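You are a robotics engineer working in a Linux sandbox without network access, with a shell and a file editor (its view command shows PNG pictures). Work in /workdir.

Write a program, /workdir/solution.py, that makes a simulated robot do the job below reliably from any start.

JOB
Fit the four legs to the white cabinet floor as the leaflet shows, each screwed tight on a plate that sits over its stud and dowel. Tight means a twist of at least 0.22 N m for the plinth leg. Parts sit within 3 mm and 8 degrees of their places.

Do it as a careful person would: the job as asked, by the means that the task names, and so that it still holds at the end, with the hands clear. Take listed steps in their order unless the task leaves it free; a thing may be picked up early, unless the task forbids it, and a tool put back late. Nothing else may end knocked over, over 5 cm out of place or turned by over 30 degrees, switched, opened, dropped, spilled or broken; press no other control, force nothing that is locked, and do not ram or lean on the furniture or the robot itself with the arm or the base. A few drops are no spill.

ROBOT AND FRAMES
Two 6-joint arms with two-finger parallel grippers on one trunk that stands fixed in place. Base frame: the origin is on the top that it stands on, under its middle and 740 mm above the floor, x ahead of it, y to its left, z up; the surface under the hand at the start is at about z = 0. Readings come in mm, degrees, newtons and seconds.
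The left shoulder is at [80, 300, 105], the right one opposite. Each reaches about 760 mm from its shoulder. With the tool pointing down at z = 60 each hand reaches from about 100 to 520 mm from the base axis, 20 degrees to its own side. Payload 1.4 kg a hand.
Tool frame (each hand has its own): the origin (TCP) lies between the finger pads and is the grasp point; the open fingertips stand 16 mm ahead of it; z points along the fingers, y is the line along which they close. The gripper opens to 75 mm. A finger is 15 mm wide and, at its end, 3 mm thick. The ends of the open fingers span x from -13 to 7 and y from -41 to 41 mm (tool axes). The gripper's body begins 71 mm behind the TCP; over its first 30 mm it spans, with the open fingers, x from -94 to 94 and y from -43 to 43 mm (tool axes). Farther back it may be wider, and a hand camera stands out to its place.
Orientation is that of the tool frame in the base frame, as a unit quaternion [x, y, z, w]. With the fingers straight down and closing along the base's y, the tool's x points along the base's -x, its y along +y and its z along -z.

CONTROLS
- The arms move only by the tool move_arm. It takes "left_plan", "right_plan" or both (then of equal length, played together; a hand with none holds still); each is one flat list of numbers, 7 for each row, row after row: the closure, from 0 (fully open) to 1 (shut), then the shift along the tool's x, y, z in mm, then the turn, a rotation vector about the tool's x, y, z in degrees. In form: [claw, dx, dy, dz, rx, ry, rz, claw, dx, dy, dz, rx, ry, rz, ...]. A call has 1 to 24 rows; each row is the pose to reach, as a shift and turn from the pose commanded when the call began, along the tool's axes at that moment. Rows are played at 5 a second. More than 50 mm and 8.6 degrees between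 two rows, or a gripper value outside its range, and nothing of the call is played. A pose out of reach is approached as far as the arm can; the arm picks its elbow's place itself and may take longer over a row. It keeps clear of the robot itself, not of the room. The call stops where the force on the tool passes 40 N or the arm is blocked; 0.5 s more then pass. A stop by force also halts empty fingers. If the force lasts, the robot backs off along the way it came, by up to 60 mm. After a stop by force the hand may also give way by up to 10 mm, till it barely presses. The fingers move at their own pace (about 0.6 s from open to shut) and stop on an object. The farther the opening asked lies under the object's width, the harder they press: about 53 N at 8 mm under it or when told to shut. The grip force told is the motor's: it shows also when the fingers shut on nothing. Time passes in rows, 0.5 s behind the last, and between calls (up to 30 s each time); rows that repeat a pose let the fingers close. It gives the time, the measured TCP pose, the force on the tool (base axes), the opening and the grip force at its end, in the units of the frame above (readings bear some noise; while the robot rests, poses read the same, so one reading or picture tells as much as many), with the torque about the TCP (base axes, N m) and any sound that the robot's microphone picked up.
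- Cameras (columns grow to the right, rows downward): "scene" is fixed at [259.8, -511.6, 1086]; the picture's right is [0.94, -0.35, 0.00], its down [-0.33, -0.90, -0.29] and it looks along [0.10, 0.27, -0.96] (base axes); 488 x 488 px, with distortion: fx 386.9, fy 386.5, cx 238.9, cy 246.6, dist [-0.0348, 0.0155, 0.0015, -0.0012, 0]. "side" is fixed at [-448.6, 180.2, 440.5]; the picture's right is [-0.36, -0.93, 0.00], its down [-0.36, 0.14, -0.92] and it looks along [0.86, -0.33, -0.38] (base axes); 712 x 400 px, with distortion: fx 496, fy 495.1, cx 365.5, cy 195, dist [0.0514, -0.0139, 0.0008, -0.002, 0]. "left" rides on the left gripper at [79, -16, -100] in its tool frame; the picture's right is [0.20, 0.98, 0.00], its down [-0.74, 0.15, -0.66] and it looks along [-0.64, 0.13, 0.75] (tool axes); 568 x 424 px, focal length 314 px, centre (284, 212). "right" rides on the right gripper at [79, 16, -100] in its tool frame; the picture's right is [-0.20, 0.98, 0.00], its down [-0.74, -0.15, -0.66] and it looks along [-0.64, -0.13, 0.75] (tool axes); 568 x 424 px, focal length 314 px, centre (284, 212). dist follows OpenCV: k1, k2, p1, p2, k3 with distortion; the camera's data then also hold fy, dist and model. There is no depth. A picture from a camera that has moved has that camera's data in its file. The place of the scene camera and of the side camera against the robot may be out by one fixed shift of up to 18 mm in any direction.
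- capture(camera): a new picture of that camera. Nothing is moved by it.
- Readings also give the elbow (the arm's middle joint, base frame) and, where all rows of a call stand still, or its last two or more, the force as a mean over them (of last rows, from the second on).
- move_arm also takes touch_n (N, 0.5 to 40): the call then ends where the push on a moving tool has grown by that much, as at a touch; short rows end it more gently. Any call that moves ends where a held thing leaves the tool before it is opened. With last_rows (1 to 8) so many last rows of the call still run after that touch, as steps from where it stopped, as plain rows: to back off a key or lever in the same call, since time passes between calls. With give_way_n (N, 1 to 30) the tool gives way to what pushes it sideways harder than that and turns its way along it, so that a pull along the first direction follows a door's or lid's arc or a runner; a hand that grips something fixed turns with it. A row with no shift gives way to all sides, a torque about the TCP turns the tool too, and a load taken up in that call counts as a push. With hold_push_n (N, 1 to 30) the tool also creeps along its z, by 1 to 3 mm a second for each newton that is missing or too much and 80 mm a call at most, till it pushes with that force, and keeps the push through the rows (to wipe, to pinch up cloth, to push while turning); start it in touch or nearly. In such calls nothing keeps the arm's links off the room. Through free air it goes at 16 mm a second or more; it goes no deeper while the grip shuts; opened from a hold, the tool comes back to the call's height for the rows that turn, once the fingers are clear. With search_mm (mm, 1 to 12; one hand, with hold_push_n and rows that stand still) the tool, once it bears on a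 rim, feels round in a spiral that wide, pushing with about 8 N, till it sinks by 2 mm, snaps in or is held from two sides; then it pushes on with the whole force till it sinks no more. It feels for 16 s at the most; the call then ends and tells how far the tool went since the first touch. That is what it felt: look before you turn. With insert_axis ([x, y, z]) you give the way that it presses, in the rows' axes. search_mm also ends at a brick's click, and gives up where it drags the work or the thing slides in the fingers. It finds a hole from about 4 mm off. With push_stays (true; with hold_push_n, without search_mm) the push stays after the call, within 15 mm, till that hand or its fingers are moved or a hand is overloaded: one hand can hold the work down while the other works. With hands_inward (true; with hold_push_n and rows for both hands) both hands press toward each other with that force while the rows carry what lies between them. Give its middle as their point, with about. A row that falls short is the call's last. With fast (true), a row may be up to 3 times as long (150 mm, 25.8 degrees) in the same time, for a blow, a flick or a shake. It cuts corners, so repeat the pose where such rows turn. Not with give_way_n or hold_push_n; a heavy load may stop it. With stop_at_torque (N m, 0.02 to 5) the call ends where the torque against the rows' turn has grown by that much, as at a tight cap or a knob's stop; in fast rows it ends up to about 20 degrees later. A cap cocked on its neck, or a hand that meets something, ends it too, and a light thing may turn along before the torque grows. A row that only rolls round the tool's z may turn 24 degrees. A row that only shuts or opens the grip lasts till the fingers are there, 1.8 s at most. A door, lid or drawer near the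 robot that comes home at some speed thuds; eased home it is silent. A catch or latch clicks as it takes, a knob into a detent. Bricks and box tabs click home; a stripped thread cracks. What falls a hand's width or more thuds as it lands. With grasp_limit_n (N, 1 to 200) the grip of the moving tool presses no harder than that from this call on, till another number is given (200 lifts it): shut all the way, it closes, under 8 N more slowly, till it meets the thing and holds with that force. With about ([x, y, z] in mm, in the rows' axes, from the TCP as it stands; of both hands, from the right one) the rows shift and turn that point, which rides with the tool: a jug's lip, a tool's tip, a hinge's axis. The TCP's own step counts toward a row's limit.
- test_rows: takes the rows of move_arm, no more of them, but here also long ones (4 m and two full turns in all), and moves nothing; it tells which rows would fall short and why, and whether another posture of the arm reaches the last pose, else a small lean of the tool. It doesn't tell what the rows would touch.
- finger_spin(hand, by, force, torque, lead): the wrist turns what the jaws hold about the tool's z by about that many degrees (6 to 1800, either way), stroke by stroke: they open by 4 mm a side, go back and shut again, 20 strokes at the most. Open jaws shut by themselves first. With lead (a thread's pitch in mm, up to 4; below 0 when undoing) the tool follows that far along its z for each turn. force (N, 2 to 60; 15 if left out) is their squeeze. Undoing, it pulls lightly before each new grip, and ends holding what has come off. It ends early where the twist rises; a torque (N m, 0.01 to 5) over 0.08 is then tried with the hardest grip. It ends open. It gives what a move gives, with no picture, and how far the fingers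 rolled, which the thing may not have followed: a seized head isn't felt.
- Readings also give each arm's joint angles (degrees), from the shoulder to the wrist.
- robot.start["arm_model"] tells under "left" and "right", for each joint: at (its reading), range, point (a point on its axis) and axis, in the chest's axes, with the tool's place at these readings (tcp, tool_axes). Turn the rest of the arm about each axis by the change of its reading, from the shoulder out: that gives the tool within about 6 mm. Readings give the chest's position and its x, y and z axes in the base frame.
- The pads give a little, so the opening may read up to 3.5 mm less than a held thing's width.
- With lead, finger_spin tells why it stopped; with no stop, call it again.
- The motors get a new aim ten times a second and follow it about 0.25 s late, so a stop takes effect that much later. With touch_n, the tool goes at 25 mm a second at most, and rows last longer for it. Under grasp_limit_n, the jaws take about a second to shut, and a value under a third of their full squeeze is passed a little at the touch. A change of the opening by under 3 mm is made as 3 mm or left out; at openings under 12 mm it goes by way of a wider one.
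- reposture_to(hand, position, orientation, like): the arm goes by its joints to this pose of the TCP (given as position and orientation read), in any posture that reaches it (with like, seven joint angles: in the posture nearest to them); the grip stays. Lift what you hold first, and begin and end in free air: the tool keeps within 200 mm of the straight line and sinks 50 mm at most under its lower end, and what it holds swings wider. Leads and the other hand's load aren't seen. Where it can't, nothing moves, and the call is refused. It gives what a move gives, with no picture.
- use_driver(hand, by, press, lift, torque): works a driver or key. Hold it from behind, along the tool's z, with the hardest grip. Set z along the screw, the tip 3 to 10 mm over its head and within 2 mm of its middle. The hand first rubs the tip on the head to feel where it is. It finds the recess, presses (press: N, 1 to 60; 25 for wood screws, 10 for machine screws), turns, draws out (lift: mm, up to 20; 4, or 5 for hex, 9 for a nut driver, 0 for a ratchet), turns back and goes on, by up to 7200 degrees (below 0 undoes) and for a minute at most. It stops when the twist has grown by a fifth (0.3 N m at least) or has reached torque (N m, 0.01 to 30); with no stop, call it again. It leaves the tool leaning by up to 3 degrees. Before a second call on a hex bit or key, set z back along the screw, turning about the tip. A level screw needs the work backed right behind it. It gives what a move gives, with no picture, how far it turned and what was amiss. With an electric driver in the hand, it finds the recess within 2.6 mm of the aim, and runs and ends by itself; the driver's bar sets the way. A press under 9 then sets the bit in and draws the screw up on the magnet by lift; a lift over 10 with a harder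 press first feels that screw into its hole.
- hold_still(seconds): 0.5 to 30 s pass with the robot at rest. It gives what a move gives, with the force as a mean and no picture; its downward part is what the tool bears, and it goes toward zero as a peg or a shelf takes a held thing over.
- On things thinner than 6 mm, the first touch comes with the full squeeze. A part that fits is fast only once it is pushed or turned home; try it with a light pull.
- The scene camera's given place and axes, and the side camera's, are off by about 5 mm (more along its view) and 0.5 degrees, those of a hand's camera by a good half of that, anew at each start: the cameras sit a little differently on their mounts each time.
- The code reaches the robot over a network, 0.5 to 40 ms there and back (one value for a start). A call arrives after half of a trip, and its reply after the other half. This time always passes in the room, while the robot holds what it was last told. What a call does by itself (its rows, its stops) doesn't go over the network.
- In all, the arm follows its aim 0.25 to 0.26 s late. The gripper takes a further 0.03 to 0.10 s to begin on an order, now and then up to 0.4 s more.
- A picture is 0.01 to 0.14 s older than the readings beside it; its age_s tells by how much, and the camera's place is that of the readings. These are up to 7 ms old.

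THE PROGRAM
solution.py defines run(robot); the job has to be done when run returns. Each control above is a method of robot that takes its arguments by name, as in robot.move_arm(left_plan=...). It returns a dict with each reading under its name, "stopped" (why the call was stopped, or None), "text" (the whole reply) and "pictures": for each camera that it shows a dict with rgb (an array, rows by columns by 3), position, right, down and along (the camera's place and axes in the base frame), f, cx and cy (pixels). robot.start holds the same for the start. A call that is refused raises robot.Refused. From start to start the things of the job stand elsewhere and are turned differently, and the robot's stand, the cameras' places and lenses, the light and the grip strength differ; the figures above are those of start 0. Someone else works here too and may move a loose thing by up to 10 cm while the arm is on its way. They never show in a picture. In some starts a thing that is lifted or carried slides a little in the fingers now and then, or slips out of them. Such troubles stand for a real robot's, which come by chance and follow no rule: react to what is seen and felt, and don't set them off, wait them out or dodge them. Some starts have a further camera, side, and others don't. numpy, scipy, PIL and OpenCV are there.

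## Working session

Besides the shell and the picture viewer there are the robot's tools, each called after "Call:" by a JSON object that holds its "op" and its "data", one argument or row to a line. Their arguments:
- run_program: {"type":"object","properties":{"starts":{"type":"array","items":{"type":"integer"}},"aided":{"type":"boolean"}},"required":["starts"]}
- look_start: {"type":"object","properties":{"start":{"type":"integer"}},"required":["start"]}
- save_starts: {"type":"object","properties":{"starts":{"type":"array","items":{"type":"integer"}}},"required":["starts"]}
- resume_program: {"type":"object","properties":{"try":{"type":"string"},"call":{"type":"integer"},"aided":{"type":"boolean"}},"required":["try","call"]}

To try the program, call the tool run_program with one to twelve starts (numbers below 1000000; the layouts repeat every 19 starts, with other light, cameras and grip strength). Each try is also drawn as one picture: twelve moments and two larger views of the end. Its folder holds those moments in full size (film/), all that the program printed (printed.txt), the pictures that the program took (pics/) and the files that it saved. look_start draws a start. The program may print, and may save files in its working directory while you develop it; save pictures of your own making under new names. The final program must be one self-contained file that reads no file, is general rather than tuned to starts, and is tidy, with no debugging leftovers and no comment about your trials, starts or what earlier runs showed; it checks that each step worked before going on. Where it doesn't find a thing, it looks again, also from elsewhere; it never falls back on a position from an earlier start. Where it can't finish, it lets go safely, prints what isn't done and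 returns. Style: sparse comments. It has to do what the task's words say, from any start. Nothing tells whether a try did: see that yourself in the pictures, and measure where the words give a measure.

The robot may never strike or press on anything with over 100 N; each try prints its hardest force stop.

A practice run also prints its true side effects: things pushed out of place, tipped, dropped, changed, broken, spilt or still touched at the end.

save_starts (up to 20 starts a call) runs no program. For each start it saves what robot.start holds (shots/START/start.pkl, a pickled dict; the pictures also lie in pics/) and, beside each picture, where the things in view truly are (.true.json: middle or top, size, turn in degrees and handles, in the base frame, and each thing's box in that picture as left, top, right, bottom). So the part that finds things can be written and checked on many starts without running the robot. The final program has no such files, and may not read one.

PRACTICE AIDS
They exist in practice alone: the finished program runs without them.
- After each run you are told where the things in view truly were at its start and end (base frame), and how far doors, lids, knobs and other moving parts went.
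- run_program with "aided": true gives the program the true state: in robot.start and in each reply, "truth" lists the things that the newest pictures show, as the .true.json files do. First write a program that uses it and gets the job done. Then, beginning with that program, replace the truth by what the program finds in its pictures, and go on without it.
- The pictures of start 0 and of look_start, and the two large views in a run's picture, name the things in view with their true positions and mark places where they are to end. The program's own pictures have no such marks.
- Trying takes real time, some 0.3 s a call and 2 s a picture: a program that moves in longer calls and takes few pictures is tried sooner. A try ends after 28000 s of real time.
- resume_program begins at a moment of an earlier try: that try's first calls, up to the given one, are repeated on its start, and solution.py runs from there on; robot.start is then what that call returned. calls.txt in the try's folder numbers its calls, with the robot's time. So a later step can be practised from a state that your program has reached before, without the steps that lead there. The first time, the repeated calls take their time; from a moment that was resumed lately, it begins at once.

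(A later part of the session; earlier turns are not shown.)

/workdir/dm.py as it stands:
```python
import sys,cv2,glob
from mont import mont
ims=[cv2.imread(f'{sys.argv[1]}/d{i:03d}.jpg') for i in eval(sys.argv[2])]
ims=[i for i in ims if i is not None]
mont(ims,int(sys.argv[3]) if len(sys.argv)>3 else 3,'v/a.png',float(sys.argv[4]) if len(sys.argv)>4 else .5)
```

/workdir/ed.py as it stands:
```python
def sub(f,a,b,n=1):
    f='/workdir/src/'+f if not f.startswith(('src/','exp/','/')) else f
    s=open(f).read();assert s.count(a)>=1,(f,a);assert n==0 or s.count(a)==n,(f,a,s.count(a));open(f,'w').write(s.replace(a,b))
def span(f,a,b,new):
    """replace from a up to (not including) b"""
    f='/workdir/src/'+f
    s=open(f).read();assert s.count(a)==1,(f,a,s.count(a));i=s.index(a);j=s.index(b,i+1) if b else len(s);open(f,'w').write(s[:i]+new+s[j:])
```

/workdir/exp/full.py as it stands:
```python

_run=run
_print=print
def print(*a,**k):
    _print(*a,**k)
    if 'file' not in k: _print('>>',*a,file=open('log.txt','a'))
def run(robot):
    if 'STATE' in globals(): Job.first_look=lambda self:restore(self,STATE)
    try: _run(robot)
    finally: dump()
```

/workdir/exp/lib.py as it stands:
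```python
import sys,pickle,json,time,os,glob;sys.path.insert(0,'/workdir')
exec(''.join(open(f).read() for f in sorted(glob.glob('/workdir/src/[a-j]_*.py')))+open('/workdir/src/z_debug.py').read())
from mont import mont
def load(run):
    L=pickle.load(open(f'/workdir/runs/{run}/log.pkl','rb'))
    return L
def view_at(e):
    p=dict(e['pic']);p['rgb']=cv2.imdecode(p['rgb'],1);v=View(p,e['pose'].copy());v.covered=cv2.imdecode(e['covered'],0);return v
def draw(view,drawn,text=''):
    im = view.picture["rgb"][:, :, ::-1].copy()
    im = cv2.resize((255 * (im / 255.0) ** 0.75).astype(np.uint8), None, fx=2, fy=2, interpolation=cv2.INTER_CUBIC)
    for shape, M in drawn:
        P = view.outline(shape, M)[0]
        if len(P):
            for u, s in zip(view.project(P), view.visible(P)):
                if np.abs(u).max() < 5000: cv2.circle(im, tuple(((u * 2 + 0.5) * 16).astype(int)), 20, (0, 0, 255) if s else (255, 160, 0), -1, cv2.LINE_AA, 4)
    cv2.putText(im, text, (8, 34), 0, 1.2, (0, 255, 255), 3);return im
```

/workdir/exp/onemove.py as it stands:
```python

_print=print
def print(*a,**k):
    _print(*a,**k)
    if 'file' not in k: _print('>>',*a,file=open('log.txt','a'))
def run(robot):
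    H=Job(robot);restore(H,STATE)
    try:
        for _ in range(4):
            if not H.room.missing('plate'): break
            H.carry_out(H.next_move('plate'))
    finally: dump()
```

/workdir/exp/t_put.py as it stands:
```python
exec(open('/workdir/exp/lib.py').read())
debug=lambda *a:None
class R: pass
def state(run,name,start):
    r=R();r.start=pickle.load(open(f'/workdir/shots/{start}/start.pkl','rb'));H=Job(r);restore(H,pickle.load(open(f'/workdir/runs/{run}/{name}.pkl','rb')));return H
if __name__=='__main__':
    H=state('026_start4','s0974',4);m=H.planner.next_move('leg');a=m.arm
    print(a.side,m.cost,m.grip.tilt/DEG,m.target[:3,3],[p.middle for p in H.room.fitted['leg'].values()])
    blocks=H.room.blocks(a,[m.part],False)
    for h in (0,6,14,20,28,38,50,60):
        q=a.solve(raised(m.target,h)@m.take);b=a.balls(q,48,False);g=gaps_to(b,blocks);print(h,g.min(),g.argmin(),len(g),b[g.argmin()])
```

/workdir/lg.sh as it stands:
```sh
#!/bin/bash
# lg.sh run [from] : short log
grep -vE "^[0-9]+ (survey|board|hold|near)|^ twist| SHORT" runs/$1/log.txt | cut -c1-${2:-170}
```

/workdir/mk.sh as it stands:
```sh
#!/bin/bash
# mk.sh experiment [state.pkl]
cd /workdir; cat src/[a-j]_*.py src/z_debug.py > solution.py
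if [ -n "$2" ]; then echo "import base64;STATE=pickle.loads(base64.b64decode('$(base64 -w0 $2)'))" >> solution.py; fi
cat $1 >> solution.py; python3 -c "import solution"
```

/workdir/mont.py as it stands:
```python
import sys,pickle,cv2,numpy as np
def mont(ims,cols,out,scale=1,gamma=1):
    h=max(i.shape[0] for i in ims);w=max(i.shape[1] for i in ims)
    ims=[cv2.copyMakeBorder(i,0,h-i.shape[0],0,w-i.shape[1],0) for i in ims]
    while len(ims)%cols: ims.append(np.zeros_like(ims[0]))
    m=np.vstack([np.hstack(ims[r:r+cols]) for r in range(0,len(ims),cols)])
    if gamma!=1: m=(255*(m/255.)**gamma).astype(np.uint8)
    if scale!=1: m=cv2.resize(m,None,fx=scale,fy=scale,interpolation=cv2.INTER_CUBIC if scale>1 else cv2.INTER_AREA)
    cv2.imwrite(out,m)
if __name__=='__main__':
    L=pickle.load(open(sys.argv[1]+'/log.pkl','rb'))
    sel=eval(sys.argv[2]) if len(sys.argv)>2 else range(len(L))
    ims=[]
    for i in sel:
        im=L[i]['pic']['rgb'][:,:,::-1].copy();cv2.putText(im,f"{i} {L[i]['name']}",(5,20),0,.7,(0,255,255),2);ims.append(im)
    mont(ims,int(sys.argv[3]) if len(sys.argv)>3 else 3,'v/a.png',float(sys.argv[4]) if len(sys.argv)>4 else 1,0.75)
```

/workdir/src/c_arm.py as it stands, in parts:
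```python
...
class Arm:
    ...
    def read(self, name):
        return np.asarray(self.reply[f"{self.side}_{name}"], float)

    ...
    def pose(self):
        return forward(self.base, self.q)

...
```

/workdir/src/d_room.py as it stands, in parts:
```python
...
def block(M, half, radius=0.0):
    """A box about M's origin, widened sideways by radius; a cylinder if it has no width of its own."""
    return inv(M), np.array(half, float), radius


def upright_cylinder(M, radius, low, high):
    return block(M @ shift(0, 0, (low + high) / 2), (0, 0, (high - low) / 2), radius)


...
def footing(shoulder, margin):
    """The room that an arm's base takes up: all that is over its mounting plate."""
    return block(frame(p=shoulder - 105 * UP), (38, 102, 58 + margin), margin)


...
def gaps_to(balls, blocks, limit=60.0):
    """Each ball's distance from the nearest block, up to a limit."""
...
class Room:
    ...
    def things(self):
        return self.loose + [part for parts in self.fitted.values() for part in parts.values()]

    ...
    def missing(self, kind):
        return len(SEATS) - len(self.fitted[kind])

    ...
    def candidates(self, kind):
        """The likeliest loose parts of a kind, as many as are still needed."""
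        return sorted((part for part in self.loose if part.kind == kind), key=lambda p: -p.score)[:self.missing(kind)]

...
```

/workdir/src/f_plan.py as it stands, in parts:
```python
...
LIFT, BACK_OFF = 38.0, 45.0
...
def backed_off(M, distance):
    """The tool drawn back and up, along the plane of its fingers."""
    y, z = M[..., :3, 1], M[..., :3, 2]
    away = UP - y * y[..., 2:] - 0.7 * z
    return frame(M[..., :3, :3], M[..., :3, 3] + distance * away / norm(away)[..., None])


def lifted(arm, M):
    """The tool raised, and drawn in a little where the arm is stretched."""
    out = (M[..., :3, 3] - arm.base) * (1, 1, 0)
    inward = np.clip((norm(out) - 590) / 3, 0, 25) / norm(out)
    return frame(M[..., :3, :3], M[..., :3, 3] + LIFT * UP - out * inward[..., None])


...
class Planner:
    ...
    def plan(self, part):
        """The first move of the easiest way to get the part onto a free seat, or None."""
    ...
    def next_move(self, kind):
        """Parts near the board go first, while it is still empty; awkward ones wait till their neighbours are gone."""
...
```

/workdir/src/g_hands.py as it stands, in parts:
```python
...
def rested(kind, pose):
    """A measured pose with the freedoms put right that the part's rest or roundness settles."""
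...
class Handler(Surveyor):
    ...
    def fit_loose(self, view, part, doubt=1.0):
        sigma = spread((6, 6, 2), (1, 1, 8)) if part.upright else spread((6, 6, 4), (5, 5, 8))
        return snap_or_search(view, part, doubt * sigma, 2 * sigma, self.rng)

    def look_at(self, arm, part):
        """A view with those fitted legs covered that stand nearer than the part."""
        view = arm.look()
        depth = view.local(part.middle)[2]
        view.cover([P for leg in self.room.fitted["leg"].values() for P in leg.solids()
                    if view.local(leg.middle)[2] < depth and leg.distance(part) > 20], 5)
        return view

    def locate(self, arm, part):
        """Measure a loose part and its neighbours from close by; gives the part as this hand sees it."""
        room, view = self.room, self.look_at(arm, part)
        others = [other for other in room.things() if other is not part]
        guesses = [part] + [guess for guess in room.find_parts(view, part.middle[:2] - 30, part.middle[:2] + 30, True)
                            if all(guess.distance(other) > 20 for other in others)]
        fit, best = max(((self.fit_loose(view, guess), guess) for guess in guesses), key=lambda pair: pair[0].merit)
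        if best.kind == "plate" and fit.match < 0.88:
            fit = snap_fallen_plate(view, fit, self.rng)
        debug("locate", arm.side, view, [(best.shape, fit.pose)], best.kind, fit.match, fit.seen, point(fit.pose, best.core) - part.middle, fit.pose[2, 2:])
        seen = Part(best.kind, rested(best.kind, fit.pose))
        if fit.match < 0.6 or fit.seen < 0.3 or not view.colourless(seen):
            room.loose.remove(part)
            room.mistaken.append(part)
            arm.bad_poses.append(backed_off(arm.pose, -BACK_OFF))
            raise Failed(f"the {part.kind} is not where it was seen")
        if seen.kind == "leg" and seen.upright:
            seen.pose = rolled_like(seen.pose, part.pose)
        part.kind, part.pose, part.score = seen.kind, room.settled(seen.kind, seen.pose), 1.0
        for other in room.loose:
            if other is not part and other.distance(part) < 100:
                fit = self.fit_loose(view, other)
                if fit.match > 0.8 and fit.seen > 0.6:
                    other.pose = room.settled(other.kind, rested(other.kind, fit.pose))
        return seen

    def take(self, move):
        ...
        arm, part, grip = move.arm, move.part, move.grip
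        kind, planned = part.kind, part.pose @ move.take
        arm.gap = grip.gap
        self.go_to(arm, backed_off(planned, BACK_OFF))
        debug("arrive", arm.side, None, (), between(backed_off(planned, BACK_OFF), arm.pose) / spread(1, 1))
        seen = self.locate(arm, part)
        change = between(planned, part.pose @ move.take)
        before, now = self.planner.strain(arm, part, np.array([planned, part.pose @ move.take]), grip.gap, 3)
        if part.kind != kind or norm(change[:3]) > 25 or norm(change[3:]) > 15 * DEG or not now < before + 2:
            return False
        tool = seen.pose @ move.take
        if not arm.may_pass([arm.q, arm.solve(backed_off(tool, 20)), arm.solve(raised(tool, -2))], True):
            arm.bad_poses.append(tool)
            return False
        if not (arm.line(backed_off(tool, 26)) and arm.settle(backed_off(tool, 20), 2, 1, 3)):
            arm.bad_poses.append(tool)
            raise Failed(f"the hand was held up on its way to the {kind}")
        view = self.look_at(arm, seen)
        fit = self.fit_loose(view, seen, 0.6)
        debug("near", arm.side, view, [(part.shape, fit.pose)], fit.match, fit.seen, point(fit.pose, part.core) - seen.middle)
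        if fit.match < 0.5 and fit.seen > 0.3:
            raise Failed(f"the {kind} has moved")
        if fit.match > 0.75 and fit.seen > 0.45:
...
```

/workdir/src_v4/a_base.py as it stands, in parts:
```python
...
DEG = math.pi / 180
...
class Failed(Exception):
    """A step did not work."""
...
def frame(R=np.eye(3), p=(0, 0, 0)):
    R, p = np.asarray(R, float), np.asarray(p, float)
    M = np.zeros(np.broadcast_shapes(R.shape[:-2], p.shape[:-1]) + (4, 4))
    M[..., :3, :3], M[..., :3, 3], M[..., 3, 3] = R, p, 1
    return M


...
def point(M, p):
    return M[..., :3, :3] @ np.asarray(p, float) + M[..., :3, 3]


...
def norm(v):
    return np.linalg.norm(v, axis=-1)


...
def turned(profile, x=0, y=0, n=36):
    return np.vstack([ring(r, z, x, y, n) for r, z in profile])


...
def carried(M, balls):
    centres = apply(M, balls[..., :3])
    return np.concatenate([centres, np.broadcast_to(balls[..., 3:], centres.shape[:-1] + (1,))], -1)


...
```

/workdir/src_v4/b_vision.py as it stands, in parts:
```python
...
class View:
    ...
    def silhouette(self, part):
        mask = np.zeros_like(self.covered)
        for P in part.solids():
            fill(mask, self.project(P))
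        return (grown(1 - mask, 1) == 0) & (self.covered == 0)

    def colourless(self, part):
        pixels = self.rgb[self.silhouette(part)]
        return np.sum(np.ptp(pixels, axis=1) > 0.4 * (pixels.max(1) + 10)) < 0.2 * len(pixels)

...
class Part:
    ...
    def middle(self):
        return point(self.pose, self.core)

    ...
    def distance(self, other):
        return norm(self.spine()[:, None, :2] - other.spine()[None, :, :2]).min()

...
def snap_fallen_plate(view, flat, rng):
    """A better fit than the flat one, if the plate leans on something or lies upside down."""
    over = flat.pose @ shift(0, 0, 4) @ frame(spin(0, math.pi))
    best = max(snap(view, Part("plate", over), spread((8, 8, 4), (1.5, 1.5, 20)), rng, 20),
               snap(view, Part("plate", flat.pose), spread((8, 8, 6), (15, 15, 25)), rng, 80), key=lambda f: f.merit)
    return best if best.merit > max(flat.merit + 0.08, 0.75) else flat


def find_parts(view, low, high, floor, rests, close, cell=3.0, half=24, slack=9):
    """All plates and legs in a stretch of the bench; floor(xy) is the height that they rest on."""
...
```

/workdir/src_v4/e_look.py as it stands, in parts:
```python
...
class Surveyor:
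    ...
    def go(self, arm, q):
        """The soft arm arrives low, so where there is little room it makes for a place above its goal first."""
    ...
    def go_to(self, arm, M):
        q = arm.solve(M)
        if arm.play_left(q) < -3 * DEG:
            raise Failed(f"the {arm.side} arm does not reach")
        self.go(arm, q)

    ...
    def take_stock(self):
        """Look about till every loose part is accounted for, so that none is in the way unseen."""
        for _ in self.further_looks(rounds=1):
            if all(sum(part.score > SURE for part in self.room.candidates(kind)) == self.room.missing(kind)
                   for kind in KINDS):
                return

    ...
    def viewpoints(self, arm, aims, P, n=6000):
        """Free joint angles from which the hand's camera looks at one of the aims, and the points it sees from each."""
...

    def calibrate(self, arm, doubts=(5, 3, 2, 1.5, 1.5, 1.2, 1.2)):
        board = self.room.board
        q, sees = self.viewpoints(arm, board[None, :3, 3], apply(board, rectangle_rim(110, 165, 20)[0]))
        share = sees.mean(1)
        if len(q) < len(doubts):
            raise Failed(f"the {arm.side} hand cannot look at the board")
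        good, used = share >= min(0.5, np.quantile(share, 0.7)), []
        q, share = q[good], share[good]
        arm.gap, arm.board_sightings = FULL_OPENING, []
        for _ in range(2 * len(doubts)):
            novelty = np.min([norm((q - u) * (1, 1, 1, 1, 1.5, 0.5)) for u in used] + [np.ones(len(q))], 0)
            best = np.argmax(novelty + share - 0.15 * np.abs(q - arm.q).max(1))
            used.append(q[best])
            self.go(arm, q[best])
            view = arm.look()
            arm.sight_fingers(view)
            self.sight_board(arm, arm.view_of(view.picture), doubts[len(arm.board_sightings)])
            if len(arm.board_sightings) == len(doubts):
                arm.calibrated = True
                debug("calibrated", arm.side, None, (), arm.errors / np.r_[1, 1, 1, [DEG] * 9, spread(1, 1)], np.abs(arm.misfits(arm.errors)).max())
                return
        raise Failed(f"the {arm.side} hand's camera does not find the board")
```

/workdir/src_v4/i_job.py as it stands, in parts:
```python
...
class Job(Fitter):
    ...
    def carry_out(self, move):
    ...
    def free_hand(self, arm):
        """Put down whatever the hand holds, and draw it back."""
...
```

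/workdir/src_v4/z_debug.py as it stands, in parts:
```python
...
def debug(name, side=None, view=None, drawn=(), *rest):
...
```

```bash
cd /workdir && ./lg.sh 038_start213 170 | grep -vE "^ (felt|stud|dowel|thread|stroke|tight)|check" | head -30; python3 dm.py runs/035_start212 "[78,131,157]" 3 .5; cp v/a.png v/b.png; python3 dm.py runs/035_start214 "[107]" 1 .5; grep -A6 "t 1395.30" runs/035_start212/log.txt | cut -c1-150; python3 -c "
import cv2,numpy as np
cv2.imwrite('v/a.png',np.hstack([cv2.imread('v/b.png'),cv2.imread('v/a.png')]))"
```

```text
 MOVE right plate [ 192. -236.    9.] cost 6.5 tilt 0 h 13 seat 3 [250. -76.  18.] t 106.60
 calibrated right [ 7.36  4.89  0.4  -0.94  0.59 -1.41 -0.96 -1.73 -1.4   0.04  0.18  0.09 -0.61  0.56 -0.64  0.16 -0.23  0.02] 1.50
 MOVE right plate [ 192. -236.    9.] cost 3.9 tilt 10 h 14 seat 3 [250. -76.  18.] t 145.20
 arrive right [-1.16 -0.7  -0.54 -0.04 -0.   -0.24]
7 locate right plate 0.81 1.00 [-5.93  2.08  0.21] [1.   0.21]
 MEET right False  (row 11: the arm would meet the robot's body; short by 4.0 mm and 0.0 [  29.  -30.  139.   74.  -10. -103.] [ 33. -29. 149.  62. -10. -99.]
 MOVE right plate [ 186. -234.    9.] cost 4.5 tilt -20 h 15 seat 1 [394. -75.  18.] t 150.60
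 arrive right [ 0.74  0.6   0.74  0.02 -0.36 -0.17]
8 locate right plate 0.95 1.00 [-0.13 -3.   -0.85] [ 1.   -0.85]
 grip at right [-0.42 -0.82  0.48 -0.35  0.08  0.  ]
 grip right 36.50 [-1.62 -1.81  1.07 -0.4   0.29 -0.01] [0.8 0.6 1.5]
 MOVE right plate [ 238. -465.    9.] cost 3.0 tilt 0 h 13 seat 3 [250. -76.  18.] t 205.20
 arrive right [-1.88 -0.69  1.07 -0.36 -0.22  0.27]
17 locate right plate 0.98 1.00 [-8.97 -4.73 -1.16] [ 1.   -1.16]
 grip at right [0.15 0.41 0.67 0.02 0.22 0.29]
 grip right 38.80 [ 0.13  0.1   0.68 -0.05  0.13  0.13] [-0.4 -0.5  1. ]
 MOVE left leg [344. 739.  20.] cost 13.6 tilt -100 h 38 seat None [423. 399.  33.] t 1395.30
 arrive left [ 0.28 -1.22 -0.82  0.21 -0.28 -0.03]
159 locate left leg 0.88 0.90 [ 5.62 30.33  3.07] [ 0.13 18.03]
 MOVE left leg [350. 770.  20.] cost 8.1 tilt 61 h 77 seat None [342. 330.  18.] t 1403.40
 arrive left [-0.1   0.83  5.67  0.71 -0.28  0.11]
160 locate left leg 0.90 0.90 [ 6.67 22.69  3.93] [ 0.12 18.93]
 MOVE left leg [356. 792.  20.] cost 10.5 tilt 68 h 77 seat None [342. 290.  18.] t 1409.60
```

View /workdir/v/a.png

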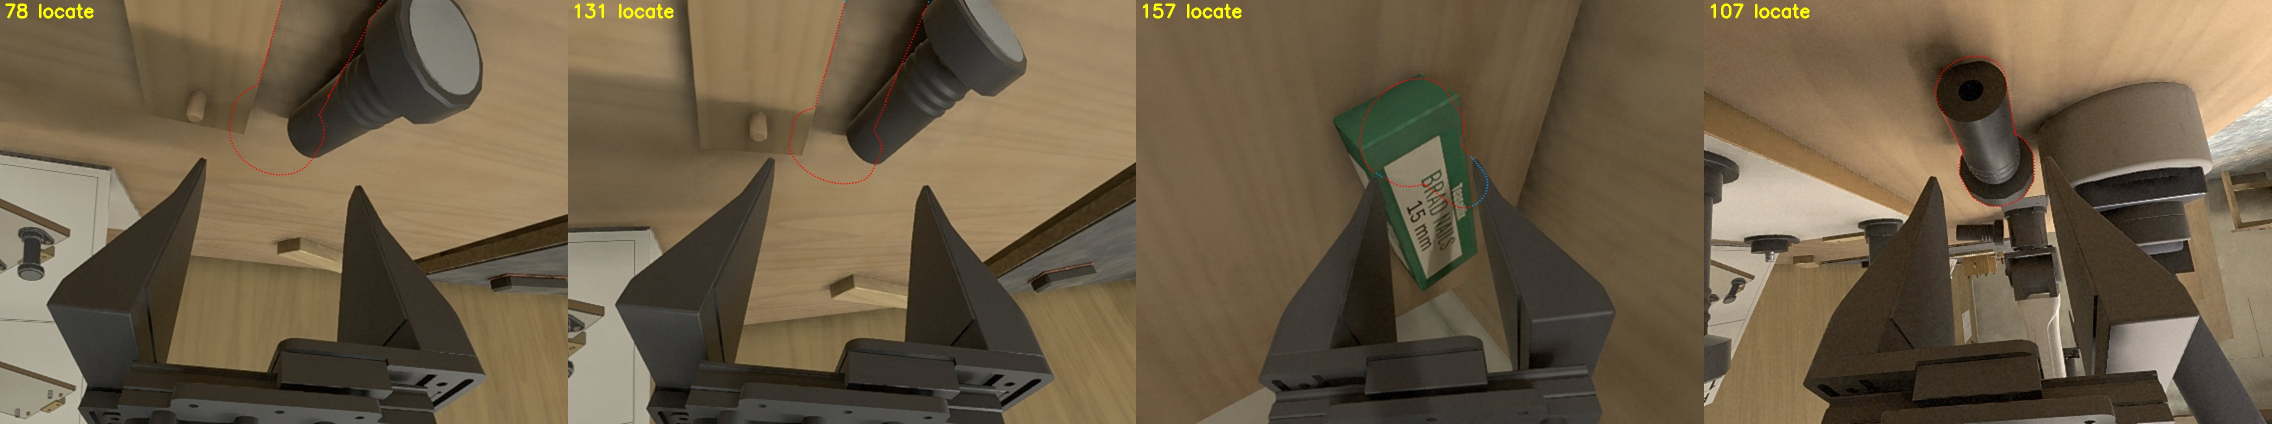

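```bash
cd /workdir && grep -n "def colourless" -A14 src/b_vision.py; grep -n "^def find_parts" -A42 src/b_vision.py; grep -n "colourless" src/*.py
```

```text
89:    def colourless(self, part):
90-        pixels = self.rgb[self.silhouette(part)]
91-        return np.sum(np.ptp(pixels, axis=1) > 0.4 * (pixels.max(1) + 10)) < 0.2 * len(pixels)
92-
93-    def whiteness(self):
94-        red, blue = cv2.blur(self.rgb[..., 0], (3, 3)), cv2.blur(self.rgb[..., 2], (3, 3))
95-        ratio = blue / (red + 5)
96-        wood = np.percentile(ratio[red > 0.7 * self.level], 8)
97-        return np.clip((ratio - wood - 0.13) / 0.1, 0, 1) * np.clip((red / self.level - 0.55) / 0.2, 0, 1)
98-
99-    def outline(self, shape, M):
100-        """Points on the shape's outline, the way from dark to bright across it in the picture, and their weights."""
101-        points, normals, weights, hulls = [np.zeros((0, 3))], [np.zeros((0, 2))], [np.zeros(0)], []
102-        for k, P in enumerate(shape.solids):
103-            P = apply(M, P)
297:def find_parts(view, low, high, floor, rests, close, cell=3.0, half=24, slack=9):
298-    """All plates and legs in a stretch of the bench; floor(xy) is the height that they rest on."""
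299-    border = (half + slack) * cell
300-    plan = Plan(view, np.asarray(low) - border, np.asarray(high) + border, 14, cell)
301-    dark = plan.darkness()
302-    blob = cv2.GaussianBlur(dark, (0, 0), 9 / cell) - cv2.GaussianBlur(dark, (0, 0), 36 / cell)
303-    peaks = (blob > 0.22) & (blob >= cv2.dilate(blob, np.ones((11, 11)))) & plan.seen
304-    edge, found = half + slack, []
305-    for row, col in np.argwhere(peaks[edge:-edge, edge:-edge]) + edge:
306-        window, xy = dark[row - edge:row + edge + 1, col - edge:col + edge + 1], plan.xy[row, col]
307-        for kind, place, turns in rests:
308-            tried = []
309-            for yaw in np.arange(turns) * 15 * DEG:
310-                stencil = plan.stencil(Part(kind, place(xy, yaw, floor(xy))).solids(), xy, half)
311-                _, score, _, at = cv2.minMaxLoc(cv2.matchTemplate(window, stencil, cv2.TM_CCORR))
312-                tried.append((score, place(xy + (np.array(at) - slack) * cell, yaw, floor(xy))))
313-            for k, (score, pose) in enumerate(tried):
314-                best_nearby = max(tried[(k + j) % turns][0] for j in range(-4, 5))
315-                if score >= max(best_nearby, max(t[0] for t in tried) - 0.08, 0.33):
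316-                    fit = refine(view, Part(kind, pose), close, (10, 6, 3, 2, 2) if close else (3, 2, 1.5))
317-                    if fit.seen > 0.25 and fit.match > (0.45 if fit.seen > 0.45 else 0.85):
318-                        found.append(Part(kind, fit.pose, score * fit.match))
319-    parts, taken = [], np.zeros(view.covered.shape, bool)
320-    for part in sorted(found, key=lambda p: -p.score):
321-        mask = view.silhouette(part)
322-        if (all(part.distance(other) > 26 for other in parts) and np.sum(mask & taken) < 0.35 * mask.sum()
323-                and (not close or view.colourless(part))):
324-            parts.append(part)
325-            taken |= mask
326-    return parts
327-
328-
329-def find_board(view):
330-    """The white rectangle on the bench, its x pointing away from the robot."""
331-    white = view.whiteness()
332-    plan = Plan(view, (-150, -900), (900, 900), BOARD_TOP, 6)
333-    seen, level = plan.seen.astype(np.float32), plan.take(white) * plan.seen
334-    x, y = np.meshgrid(*[np.arange(-40, 41) * plan.cell] * 2)
335-    best = (0, None)
336-    for yaw in np.arange(-90, 90, 3) * DEG:
337-        c, s = math.cos(yaw), math.sin(yaw)
338-        out = np.maximum(np.abs(c * x + s * y) - 110, np.abs(c * y - s * x) - 165)
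339-        means = []
src/b_vision.py:89:    def colourless(self, part):
src/b_vision.py:323:                and (not close or view.colourless(part))):
src/g_hands.py:51:        if fit.match < 0.6 or fit.seen < 0.3 or not view.colourless(seen):
```

```bash
cd /workdir && cat > exp/t_col.py <<'E'
exec(open('/workdir/exp/lib.py').read())
rows=[]
for run in sorted(glob.glob('/workdir/runs/03[25]_*'))+sorted(glob.glob('/workdir/runs/02[0-9]_*')):
    if not os.path.exists(run+'/log.pkl'): continue
    L=load(run.split('/')[-1])
    for line in open(run+'/log.txt'):
        w=line.split()
        if len(w)>5 and w[1]=='locate':
            e=L[int(w[0])];v=view_at(e);p=Part(w[3],e['drawn'][0]);px=v.rgb[v.silhouette(p)]
            if len(px)<50: continue
            r,g,b=px.T;m=px.max(1)+10
            rows.append((run[-12:],w[0],w[3],float(w[4]),np.mean(np.ptp(px,axis=1)>.4*m),np.mean(np.ptp(px,axis=1)>.5*m),np.mean(g-r>.15*m),np.mean(g-r>.25*m),np.median(px.max(1))/v.level))
print(len(rows))
for key in (4,6,8):
    print(key)
    for r in sorted([r for r in rows if r[3]>.4],key=lambda r:-r[key])[:6]: print('  ',*[f'{x:.2f}' if isinstance(x,(float,np.floating)) else x for x in r])
E
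python3 exp/t_col.py; sed -n 30,60p src/b_vision.py
```

```text
    pose: np.ndarray
    match: float            # share of the visible outline that lies on an edge
    seen: float             # share of the outline that is visible
    information: np.ndarray

    @property
    def merit(self):
        return self.match * self.seen ** 0.3


class View:
    """A picture, where it was taken from, and which of its pixels are covered."""

    def __init__(self, picture, pose=None):
        self.picture, self.rgb = picture, picture["rgb"].astype(np.float32)
        self.focal = np.array([picture["f"], picture.get("fy", picture["f"])])
        self.centre = np.array([picture["cx"], picture["cy"]])
        self.dist = picture.get("dist")
        axes = np.array([picture["right"], picture["down"], picture["along"]], float).T
        self.pose = frame(rotation(rotvec(axes)), picture["position"]) if pose is None else pose
        self.covered = np.zeros(self.rgb.shape[:2], np.uint8)
        self.level = float(np.percentile(self.rgb[..., 0], 75))

    def local(self, P):
        return (P - self.pose[:3, 3]) @ self.pose[:3, :3]

    def project(self, P):
        X = self.local(P)
        xy = X[..., :2] / np.maximum(X[..., 2:], 5)
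        if self.dist is not None:
            k1, k2, p1, p2 = self.dist[:4]Traceback (most recent call last):
  File "/workdir/exp/t_col.py", line 6, in <module>
    for line in open(run+'/log.txt'):
                ~~~~^^^^^^^^^^^^^^^^
FileNotFoundError: [Errno 2] No such file or directory: '/workdir/runs/020_start9/log.txt'
```

```bash
cd /workdir && sed -i "s/if not os.path.exists(run+'\/log.pkl')/if not os.path.exists(run+'\/log.pkl') or not os.path.exists(run+'\/log.txt')/" exp/t_col.py; python3 exp/t_col.py
```

```text
871
4
   s/026_start1 77 plate 0.41 0.49 0.00 1.00 0.99 0.54
   035_start214 107 leg 0.74 0.39 0.11 0.00 0.00 0.23
   035_start212 157 leg 0.41 0.24 0.00 0.73 0.72 0.63
   s/026_start1 255 plate 0.61 0.19 0.15 0.00 0.00 0.28
   s/023_start5 96 leg 0.90 0.18 0.02 0.00 0.00 0.19
   /026_start14 270 leg 0.41 0.16 0.00 0.00 0.00 0.29
6
   s/026_start1 77 plate 0.41 0.49 0.00 1.00 0.99 0.54
   035_start212 157 leg 0.41 0.24 0.00 0.73 0.72 0.63
   035_start212 156 leg 0.62 0.15 0.00 0.21 0.18 0.97
   s/023_start5 50 plate 0.98 0.00 0.00 0.01 0.00 0.31
   /024_start14 20 plate 0.96 0.01 0.00 0.01 0.00 0.22
   /026_start14 202 plate 0.99 0.00 0.00 0.01 0.00 0.21
8
   035_start212 156 leg 0.62 0.15 0.00 0.21 0.18 0.97
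   /026_start14 219 leg 0.95 0.00 0.00 0.00 0.00 0.82
   035_start216 97 leg 0.89 0.00 0.00 0.00 0.00 0.78
   035_start227 96 leg 0.89 0.02 0.01 0.00 0.00 0.68
   /024_start12 75 leg 0.89 0.00 0.00 0.00 0.00 0.68
   035_start211 68 leg 0.62 0.00 0.00 0.00 0.00 0.68
```

```bash
cd /workdir && python3 - <<'E'
from ed import *
span('b_vision.py','''    def colourless(self, part):''','''    def whiteness''','''    def colourless(self, part):
        """Black parts take on some of the bench's brown, but no other colour."""
        pixels = self.rgb[self.silhouette(part)]
        level = pixels.max(1) + 10
        tinted = (np.ptp(pixels, axis=1) > 0.55 * level) | (pixels[:, 1] - pixels[:, 0] > 0.2 * level)
        return tinted.sum() < 0.15 * len(pixels)

''')
span('g_hands.py','''    def locate(self, arm, part):''','''        if seen.kind == "leg" and seen.upright:''','''    def sight_part(self, view, part, reach):
        """The part as the view shows it within reach of where it is thought to be, or None."""
        room = self.room
        others = [other for other in room.things() if other is not part]
        found = room.find_parts(view, part.middle[:2] - reach, part.middle[:2] + reach, True)
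        guesses = [part] + [guess for guess in found if all(guess.distance(other) > 20 for other in others)]
        fit, best = max(((self.fit_loose(view, guess), guess) for guess in guesses), key=lambda pair: pair[0].merit)
        if best.kind == "plate" and fit.match < 0.88:
            fit = snap_fallen_plate(view, fit, self.rng)
        debug("locate", None, view, [(best.shape, fit.pose)], reach, best.kind, fit.match, fit.seen, point(fit.pose, best.core) - part.middle, fit.pose[2, 2:])
        seen = Part(best.kind, rested(best.kind, fit.pose))
        return seen if fit.match > 0.6 and fit.seen > 0.3 and view.colourless(seen) else None

    def locate(self, arm, part):
        """Measure a loose part and its neighbours from close by, or else from farther back.
        Gives the part as this hand sees it."""
        room, view = self.room, self.look_at(arm, part)
        if (seen := self.sight_part(view, part, 30)) is None:
            arm.bad_poses.append(backed_off(arm.pose, -BACK_OFF))
            with suppress(Failed):
                self.go_to(arm, lifted(arm, backed_off(arm.pose, 60)))
                view = self.look_at(arm, part)
                seen = self.sight_part(view, part, 110)
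        if seen is None:
            room.loose.remove(part)
            room.mistaken.append(part)
            raise Failed(f"the {part.kind} is not where it was seen")
''')
sub('g_hands.py','''        if part.kind != kind or norm(change[:3]) > 25 or norm(change[3:]) > 15 * DEG or not now < before + 2:
            return False
        tool = seen.pose @ move.take
''','''        tool = seen.pose @ move.take
        if (part.kind != kind or norm(change[:3]) > 25 or norm(change[3:]) > 15 * DEG or not now < before + 2
                or norm((arm.pose - tool)[:3, 3]) > 2 * BACK_OFF):
            return False
''')
sub('exp/onemove.py','''        for _ in range(4):
            if not H.room.missing('plate'): break
            H.carry_out(H.next_move('plate'))''','''        kind='plate' if H.room.missing('plate') else 'leg'
        for _ in range(N):
            if not H.room.missing(kind): break
            move=H.next_move(kind)
            try: H.carry_out(move)
            except Failed as e:
                print('Failed',e);move.part.failures+=1;H.free_hand(move.arm);H.take_stock()''')
sub('exp/onemove.py','_print=print','N=5\n_print=print')
E
ls runs/038_start213/*.pkl | tail -2; tail -2 runs/038_start213/calls.txt; grep -E "^[0-9]+ 20[45]\.[0-9] s" runs/038_start213/calls.txt;  grep -E "^[0-9]+ (719|720)\.[0-9] s" runs/035_start212/calls.txt; ./mk.sh exp/onemove.py runs/038_start213/s0205.pkl
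```

```text
runs/038_start213/s0150.pkl
runs/038_start213/s0205.pkl
250 256.6 s hold_still
251 256.6 s capture
194 204.2 s move_arm
195 205.2 s hold_still
196 205.2 s capture
197 205.5 s test_rows
606 719.6 s move_arm
607 720.6 s hold_still
608 720.6 s capture
```

Call:
{"op": "resume_program", "data": {
  "try": "038_start213",
  "call": 196
}}

```text
start 213: the program ran to its end; ended at 340 s after 133 calls; force stops 0; side effects: none; picture: runs/039_start213/film.png
truly, at the start (base frame, mm): leg plate middle [33.0, 162.0, 9.0], turned -146.0 degrees; leg plate middle [501.0, 267.0, 9.0], turned -162.0 degrees; leg plate middle [213.0, -462.0, 9.0], turned 112.0 degrees; leg plate middle [181.0, -239.0, 9.0], turned 11.0 degrees; plinth leg middle [303.0, 509.0, 21.0], turned 122.0 degrees; plinth leg middle [208.0, 455.0, 20.0], turned 113.0 degrees; plinth leg middle [338.0, -198.0, 20.0], turned -101.0 degrees; plinth leg middle [524.0, -507.0, 20.0], turned -85.0 degrees; leg stand middle [367.0, -369.0, 13.0], turned -109.0 degrees; leg stand middle [279.0, 389.0, 13.0], turned -91.0 degrees; leaflet middle [642.0, -9.0, 133.0], turned -79.0 degrees; brad box middle [670.0, -530.0, 18.0], turned -73.0 degrees; pine offcut middle [670.0, 610.0, 10.0], turned -121.0 degrees
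truly, at the end (base frame, mm): leg plate middle [233.0, 151.0, 27.0], turned 90.0 degrees; leg plate middle [376.0, 152.0, 27.0], turned 90.0 degrees; leg plate middle [233.0, -92.0, 27.0], turned -90.0 degrees; leg plate middle [377.0, -92.0, 27.0], turned -91.0 degrees; plinth leg middle [303.0, 509.0, 21.0], turned 122.0 degrees; plinth leg middle [208.0, 455.0, 20.0], turned 113.0 degrees; plinth leg middle [338.0, -198.0, 20.0], turned -101.0 degrees; plinth leg middle [524.0, -507.0, 20.0], turned -85.0 degrees; leg stand middle [279.0, 389.0, 13.0], turned -91.0 degrees; leaflet middle [642.0, -9.0, 133.0], turned -79.0 degrees
```

```bash
cd /workdir && ./lg.sh 039_start213 170 | grep -vE "^ (felt|stud|dowel|thread|stroke|tight|arrive)|check" | head -30; sed -i 's/^N=5/N=3/' exp/onemove.py; ./mk.sh exp/onemove.py runs/035_start212/s0720.pkl
```

```text
 MOVE right plate [ 238. -465.    9.] cost 3.0 tilt 0 h 13 seat 3 [250. -76.  18.] t 205.20
0 locate  30 plate 0.98 1.00 [-8.98 -4.82 -1.23] [ 1.   -1.23]
 grip at right [-0.66 -0.54  0.68 -0.18 -0.06  0.09]
 grip right 38.80 [-0.57 -0.46  0.49 -0.09 -0.13 -0.16] [-1.   1.9  0.6]
 MOVE left plate [ 58. 171.   9.] cost 7.9 tilt -10 h 14 seat None [262.   4.  18.] t 259.30
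9 locate  30 plate 1.00 0.90 [-4.62 -4.46  3.9 ] [1.  3.9]
 MOVE left plate [ 53. 167.   9.] cost 6.1 tilt -20 h 15 seat 2 [248. 147.  18.] t 275.90
10 locate  30 plate 0.91 1.00 [-0.59 -1.43  4.6 ] [1.  4.6]
 grip at left [-0.43 -0.36 -0.01  0.04 -0.16 -0.04]
 grip left 38.80 [-0.51 -0.36 -0.13 -0.06 -0.2  -0.06] [ 0.2 -0.7  1.2]
```

Call:
{"op": "resume_program", "data": {
  "try": "035_start212",
  "call": 608
}}

```text
start 212: the program ran to its end; ended at 1127 s after 307 calls; force stops 0; side effects: none; picture: runs/040_start212/film.png
truly, at the start (base frame, mm): leg plate middle [309.0, 563.0, 9.0], turned 88.0 degrees; leg plate middle [134.0, 520.0, 9.0], turned 117.0 degrees; leg plate middle [363.0, 67.0, 9.0], turned 32.0 degrees; leg plate middle [33.0, 128.0, 9.0], turned -159.0 degrees; plinth leg middle [311.0, 769.0, 20.0], turned -86.0 degrees; plinth leg middle [149.0, 698.0, 20.0], turned -180.0 degrees; plinth leg middle [124.0, 210.0, 20.0], turned 153.0 degrees; plinth leg middle [464.0, -9.0, 20.0], turned -23.0 degrees; leaflet middle [573.0, 420.0, 133.0], turned -88.0 degrees; leg stand middle [367.0, -56.0, 13.0], turned -70.0 degrees; brad box middle [670.0, -230.0, 18.0], turned -73.0 degrees; leg stand middle [300.0, 695.0, 13.0], turned -90.0 degrees
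truly, at the end (base frame, mm): leg plate middle [233.0, 209.0, 27.0], turned -91.0 degrees; leg plate middle [377.0, 452.0, 27.0], turned 90.0 degrees; leg plate middle [233.0, 451.0, 27.0], turned 90.0 degrees; leg plate middle [377.0, 208.0, 27.0], turned -89.0 degrees; plinth leg middle [311.0, 769.0, 20.0], turned -86.0 degrees; plinth leg middle [233.0, 218.0, 79.0], turned 161.0 degrees; plinth leg middle [370.0, 300.0, 38.0], turned -170.0 degrees; plinth leg middle [233.0, 442.0, 79.0], turned -78.0 degrees; leaflet middle [573.0, 420.0, 133.0], turned -88.0 degrees; leg stand middle [367.0, -56.0, 13.0], turned -70.0 degrees; leg stand middle [300.0, 695.0, 13.0], turned -90.0 degrees
Failed the leg is not where it was seen
Failed no free way for the left arm
```

```bash
cd /workdir && ./lg.sh 040_start212 170 | grep -vE "^ (felt|stud|dowel|thread|stroke|tight|arrive)|check" | head -30
```

```text
 MOVE left leg [344. 739.  20.] cost 11.0 tilt 110 h 77 seat None [321. 335.  33.] t 720.60
0 locate  30 leg 0.33 0.77 [ 3.41 -1.77  6.52] [ 0.14 20.85]
>> Failed the leg is not where it was seen
 calibrated right [24.98  2.38  0.38 -1.18  0.17 -1.1  -0.71 -1.77 -2.82  0.09  0.14  0.15  3.86 -1.99 -2.35 -0.07 -0.43  0.1 ] 1.67
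 MOVE left leg [164. 227.  37.] cost 20.7 tilt 138 h 50 seat None [306. 320.  33.] t 931.50
 MEET left False  (row 17: the arm would meet the robot's body; short by 3.0 mm and 1.0 [100.   0.  80.  81.  -0.   0.] [ 10.   0. 135.  82.  20. -29.]
 MEET left False  (row 17: the arm would meet the robot's body; short by 5.0 mm and 4.0 [100.   0.  80.  81.  -0.   0.] [ 10.   0. 135.  82.  20. -29.]
 MEET left False  (row 18: the arm would meet the robot's body; short by 10.0 mm and 3. [100.   0.  80.  81.  -0.   0.] [ 10.   0. 135.  82.  20. -29.]
 MEET left False  (row 16: the arm would meet the robot's body; short by 10.0 mm and 3. [100.   0.  80.  81.  -0.   0.] [ 10.   0. 135.  82.  20. -29.]
>> Failed no free way for the left arm
 MOVE left leg [161. 211.  20.] cost 15.5 tilt -92 h 14 seat None [423. 262.  33.] t 1080.20
55 locate  30 leg 0.84 0.93 [-3.32 -1.83 -3.7 ] [ 0.08 13.08]
 grip at left [-0.14  0.12 -0.38 -0.05 -0.12 -0.1 ]
 grip left 29.70 [ 0.04 -0.68  0.42 -0.07 -0.27 -0.11] [ 1.4 -0.1  1.6]
 put left [ 0.51  0.3   0.06  0.32 -0.6   0.22] [ 2.4 -1.7  3.2]
```

```bash
cd /workdir && python3 - <<'E'
from ed import *
sub('g_hands.py','''            with suppress(Failed):
                self.go_to(arm, lifted(arm, backed_off(arm.pose, 60)))
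                view = self.look_at(arm, part)
                seen = self.sight_part(view, part, 110)
''','''            with suppress(Failed):
                self.step_back(arm, part.middle)
                view = self.look_at(arm, part)
                seen = self.sight_part(view, part, 110)
''')
sub('e_look.py','''    def calibrate(self''','''    def step_back(self, arm, place):
        """Bring the hand's camera to where it sees most of what is around a place."""
        q, sees = self.viewpoints(arm, place[None], place + turned([(30, 0), (70, 0), (110, 0)], n=12))
        if not len(q):
            raise Failed(f"the {arm.side} hand cannot look there")
        self.go(arm, q[np.argmax(sees.mean(1) - 0.1 * np.abs(q - arm.q).max(1))])

    def calibrate(self''')
E
./mk.sh exp/onemove.py runs/035_start212/s0720.pkl; sed -n 1,60p exp/t_fall2.py | cut -c1-200
```

```text
exec(open('/workdir/exp/lib.py').read())
H=Handler.__new__(Handler);H.rng=np.random.default_rng(0);ims=[]
for run,ids in (('026_start11',(38,42)),('026_start14',(20,21,37,60,115,162,165,206)),('026_start3',(34,)),('026_start1',(139,))):
    L=load(run)
    for i in ids:
        e=L[i];v=view_at(e);t=time.time();f=H.fit_loose(v,Part('plate',rested('plate',e['drawn'][0])));g=snap_fallen_plate(v,f,H.rng)
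        print(run,i,'flat %.2f'%f.match,'->' if g is not f else '==','%.2f tilt %.0f'%(g.match,math.acos(np.clip(g.pose[2,2],-1,1))/DEG),g.pose[:3,3],'%.1fs'%(time.time()-t),flush=True)
        u=(v.project(g.pose[None,:3,3])[0]*2).astype(int);u=np.clip(u,170,(1136-170,848-170))
        ims.append(draw(v,[(PLATE,g.pose)])[u[1]-170:u[1]+170,u[0]-170:u[0]+170].copy());cv2.putText(ims[-1],f'{run[9:]}/{i}',(5,25),0,.9,(0,255,255),2)
mont(ims[:30],6,'/workdir/v/a.png',1)
```

Call:
{"op": "resume_program", "data": {
  "try": "035_start212",
  "call": 608
}}

```text
start 212: the program ran to its end; ended at 947 s after 174 calls; force stops 0; side effects: none; picture: runs/041_start212/film.png
truly, at the start (base frame, mm): leg plate middle [309.0, 563.0, 9.0], turned 88.0 degrees; leg plate middle [134.0, 520.0, 9.0], turned 117.0 degrees; leg plate middle [363.0, 67.0, 9.0], turned 32.0 degrees; leg plate middle [33.0, 128.0, 9.0], turned -159.0 degrees; plinth leg middle [311.0, 769.0, 20.0], turned -86.0 degrees; plinth leg middle [149.0, 698.0, 20.0], turned -180.0 degrees; plinth leg middle [124.0, 210.0, 20.0], turned 153.0 degrees; plinth leg middle [464.0, -9.0, 20.0], turned -23.0 degrees; leaflet middle [573.0, 420.0, 133.0], turned -88.0 degrees; leg stand middle [367.0, -56.0, 13.0], turned -70.0 degrees; brad box middle [670.0, -230.0, 18.0], turned -73.0 degrees; leg stand middle [300.0, 695.0, 13.0], turned -90.0 degrees
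truly, at the end (base frame, mm): leg plate middle [233.0, 209.0, 27.0], turned -91.0 degrees; leg plate middle [377.0, 452.0, 27.0], turned 90.0 degrees; leg plate middle [233.0, 451.0, 27.0], turned 90.0 degrees; leg plate middle [377.0, 208.0, 27.0], turned -89.0 degrees; plinth leg middle [377.0, 218.0, 79.0], turned 123.0 degrees; plinth leg middle [233.0, 218.0, 79.0], turned 161.0 degrees; plinth leg middle [124.0, 210.0, 20.0], turned 153.0 degrees; plinth leg middle [233.0, 442.0, 79.0], turned -78.0 degrees; leaflet middle [573.0, 420.0, 133.0], turned -88.0 degrees; leg stand middle [367.0, -56.0, 13.0], turned -70.0 degrees
```

```bash
cd /workdir && ./lg.sh 041_start212 170 | grep -vE "^ (felt|stud|dowel|thread|stroke|tight|arrive)|check" | head -30
```

```text
 MOVE left leg [344. 739.  20.] cost 11.0 tilt 110 h 77 seat None [321. 335.  33.] t 720.60
0 locate  30 leg 0.32 0.74 [-0.84 -1.69  4.23] [ 0.09 20.82]
1 locate  110 leg 0.97 1.00 [ 3.39 29.96  3.91] [ 0.16 17.3 ]
 MOVE left leg [347. 769.  20.] cost 8.1 tilt 61 h 77 seat None [342. 290.  18.] t 732.20
2 locate  30 leg 0.92 0.92 [ 3.28 -0.08  2.27] [ 0.13 16.96]
 grip at left [-0.1   0.53  1.12 -0.12  0.18 -0.03]
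 grip left 46.40 [ 0.29  0.72  0.45  0.15 -0.01  0.25] [-0.1  1.6  0.9]
 put left [ 7.75 -0.92  0.49 -0.24 -1.88 -0.57] [-1.1  0.1  4.9]
 MOVE left leg [346. 288.  60.] cost 4.8 tilt 8 h 77 seat 1 [414. 218.  36.] t 767.90
6 locate  30 leg 0.95 1.00 [-0.24  0.08 -1.7 ] [ 1.  16.3]
 grip at left [ 0.22 -0.4  -1.26  0.03  0.16 -0.12]
 grip left 46.20 [ 0.13  0.11 -1.36  0.    0.28 -0.  ] [ 1.3 -0.2 -0.4]
 STOP left stopped in row 10 (left hand): the torque grew by the amount asked;  924.30 [-0.3  2.1 -0.3] [-0.37 -0.06 -0.06] q [-13.1  13.5  90.2  69.2  -4.8 -34.7] [412. 
```

```bash
cd /workdir && cat > exp/t_all.py <<'E'
exec(open('/workdir/exp/t_put.py').read().split("if __name__")[0])
import sys
runs={int(r.split('start')[1])%19:r.split('/')[-1] for r in sorted(glob.glob('/workdir/runs/03[25]_start*'))}
def cost(H,p):
    for H.planner.leeway in (0.,3.,6.):
        m=H.planner.plan(p)
        if m: return f'{m.cost:.0f}'+'*'*int(H.planner.leeway/3)
    return 'NONE'
for lay in sorted(runs)[int(sys.argv[1])::2]:
    names=[f.split('/')[-1][:-4] for f in sorted(glob.glob(f'/workdir/runs/{runs[lay]}/s*.pkl'))]
    Hs=[state(runs[lay],n,lay) for n in names]
    P=Hs[1];Lg=next(H for H in Hs if not H.room.missing('plate'))
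    for H in (P,Lg):
        for a in H.arms: a.bad_poses=[];a.calibrated=True
    print(lay,'plates',*[cost(P,p) for p in P.room.candidates('plate')],'legs',*[f"{cost(Lg,p)}" for p in Lg.room.candidates('leg')],flush=True)
E
(OMP_NUM_THREADS=1 timeout 560 python3 exp/t_all.py 0 > v/o0.txt &  OMP_NUM_THREADS=1 timeout 560 python3 exp/t_all.py 1 > v/o1.txt; wait); sort -n v/o0.txt v/o1.txt
```

```text
0 plates 3 6 3 4 legs 8 11 8 11
1 plates 3 3 3 3 legs 11 11 8 12
2 plates 3 3 4 3 legs 8 8 11 10
3 plates 3 3 4 3 legs 12 8 11 11
4 plates 3 4 8 3 legs 8 11 10 7
5 plates 3 3 3 legs 7 8 13 13
6 plates 3 3 3 legs 8 9 8 8
7 plates 3 3 3 3 legs 7 8 7 10
8 plates 3 3 3 4 legs 8 8 11 10
10 plates 3 4 4 3 legs 7 10 7 7
11 plates 4 3 4 3 legs 11 8 8 8
12 plates 3 3 3 4 legs 8 8 8 9
13 plates 3 3 5 legs 8 12 8 21
14 plates 5 3 3 legs 7 7 7 7
15 plates 3 5 3 legs 8 19 10 8
16 plates 3 3 3 3 legs 8 10 8 8
17 plates 3 3 3 3 legs 8 11 11 8
18 plates 6 4 3 3 legs 8 11 14 10
```

```bash
cd /workdir && cat > exp/t_near.py <<'E'
exec(open('/workdir/exp/t_put.py').read().split("if __name__")[0])
import sys
kind=sys.argv[1];rng=np.random.default_rng(3)
run='035_start213' ;name='s0351' if kind=='plate' else 's1120'
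H=state(run,name,4);H.room.loose=[]
for a in H.arms: a.bad_poses=[]
off=np.r_[H.arms[0].errors[:2],0];H.arms[1].errors=np.r_[off,H.arms[1].errors[3:]]
bad=[];n=0;t=time.time();lv=[0,0,0]
while time.time()-t<480 and n<110:
    xy=np.array([rng.uniform(20,180),rng.uniform(-460,460)]);yaw=rng.uniform(-3.14,3.14)
    p=Part(kind,(standing if kind=='plate' else leg_lying)(xy+off[:2],yaw),1.)
    b=carried(p.pose,p.balls)
    g=gaps_to(b,[footing(a.base,0) for a in H.arms]+[upright_cylinder(frame(p=off),53,0,50),block(H.room.board,(110,200,30))],200).min()
    if g<3 or g>40: continue
    n+=1;H.room.loose=[p]
    for k,H.planner.leeway in enumerate((0.,3.,6.)):
        if H.planner.plan(p): lv[k]+=1;break
    else: bad.append((*xy.round().tolist(),round(yaw/DEG),int(g)))
print(kind,n,lv,'bad',bad)
E
(OMP_NUM_THREADS=1 timeout 560 python3 exp/t_near.py plate > v/o0.txt &  OMP_NUM_THREADS=1 timeout 560 python3 exp/t_near.py leg > v/o1.txt; wait); cat v/o0.txt v/o1.txt
```

```text
plate 110 [109, 0, 0] bad [(129.0, 294.0, -26, 6)]
leg 110 [110, 0, 0] bad []
```

```bash
cd /workdir && cp -r src src_v5 && ./mk.sh exp/full.py
```

```text
(no output)
```

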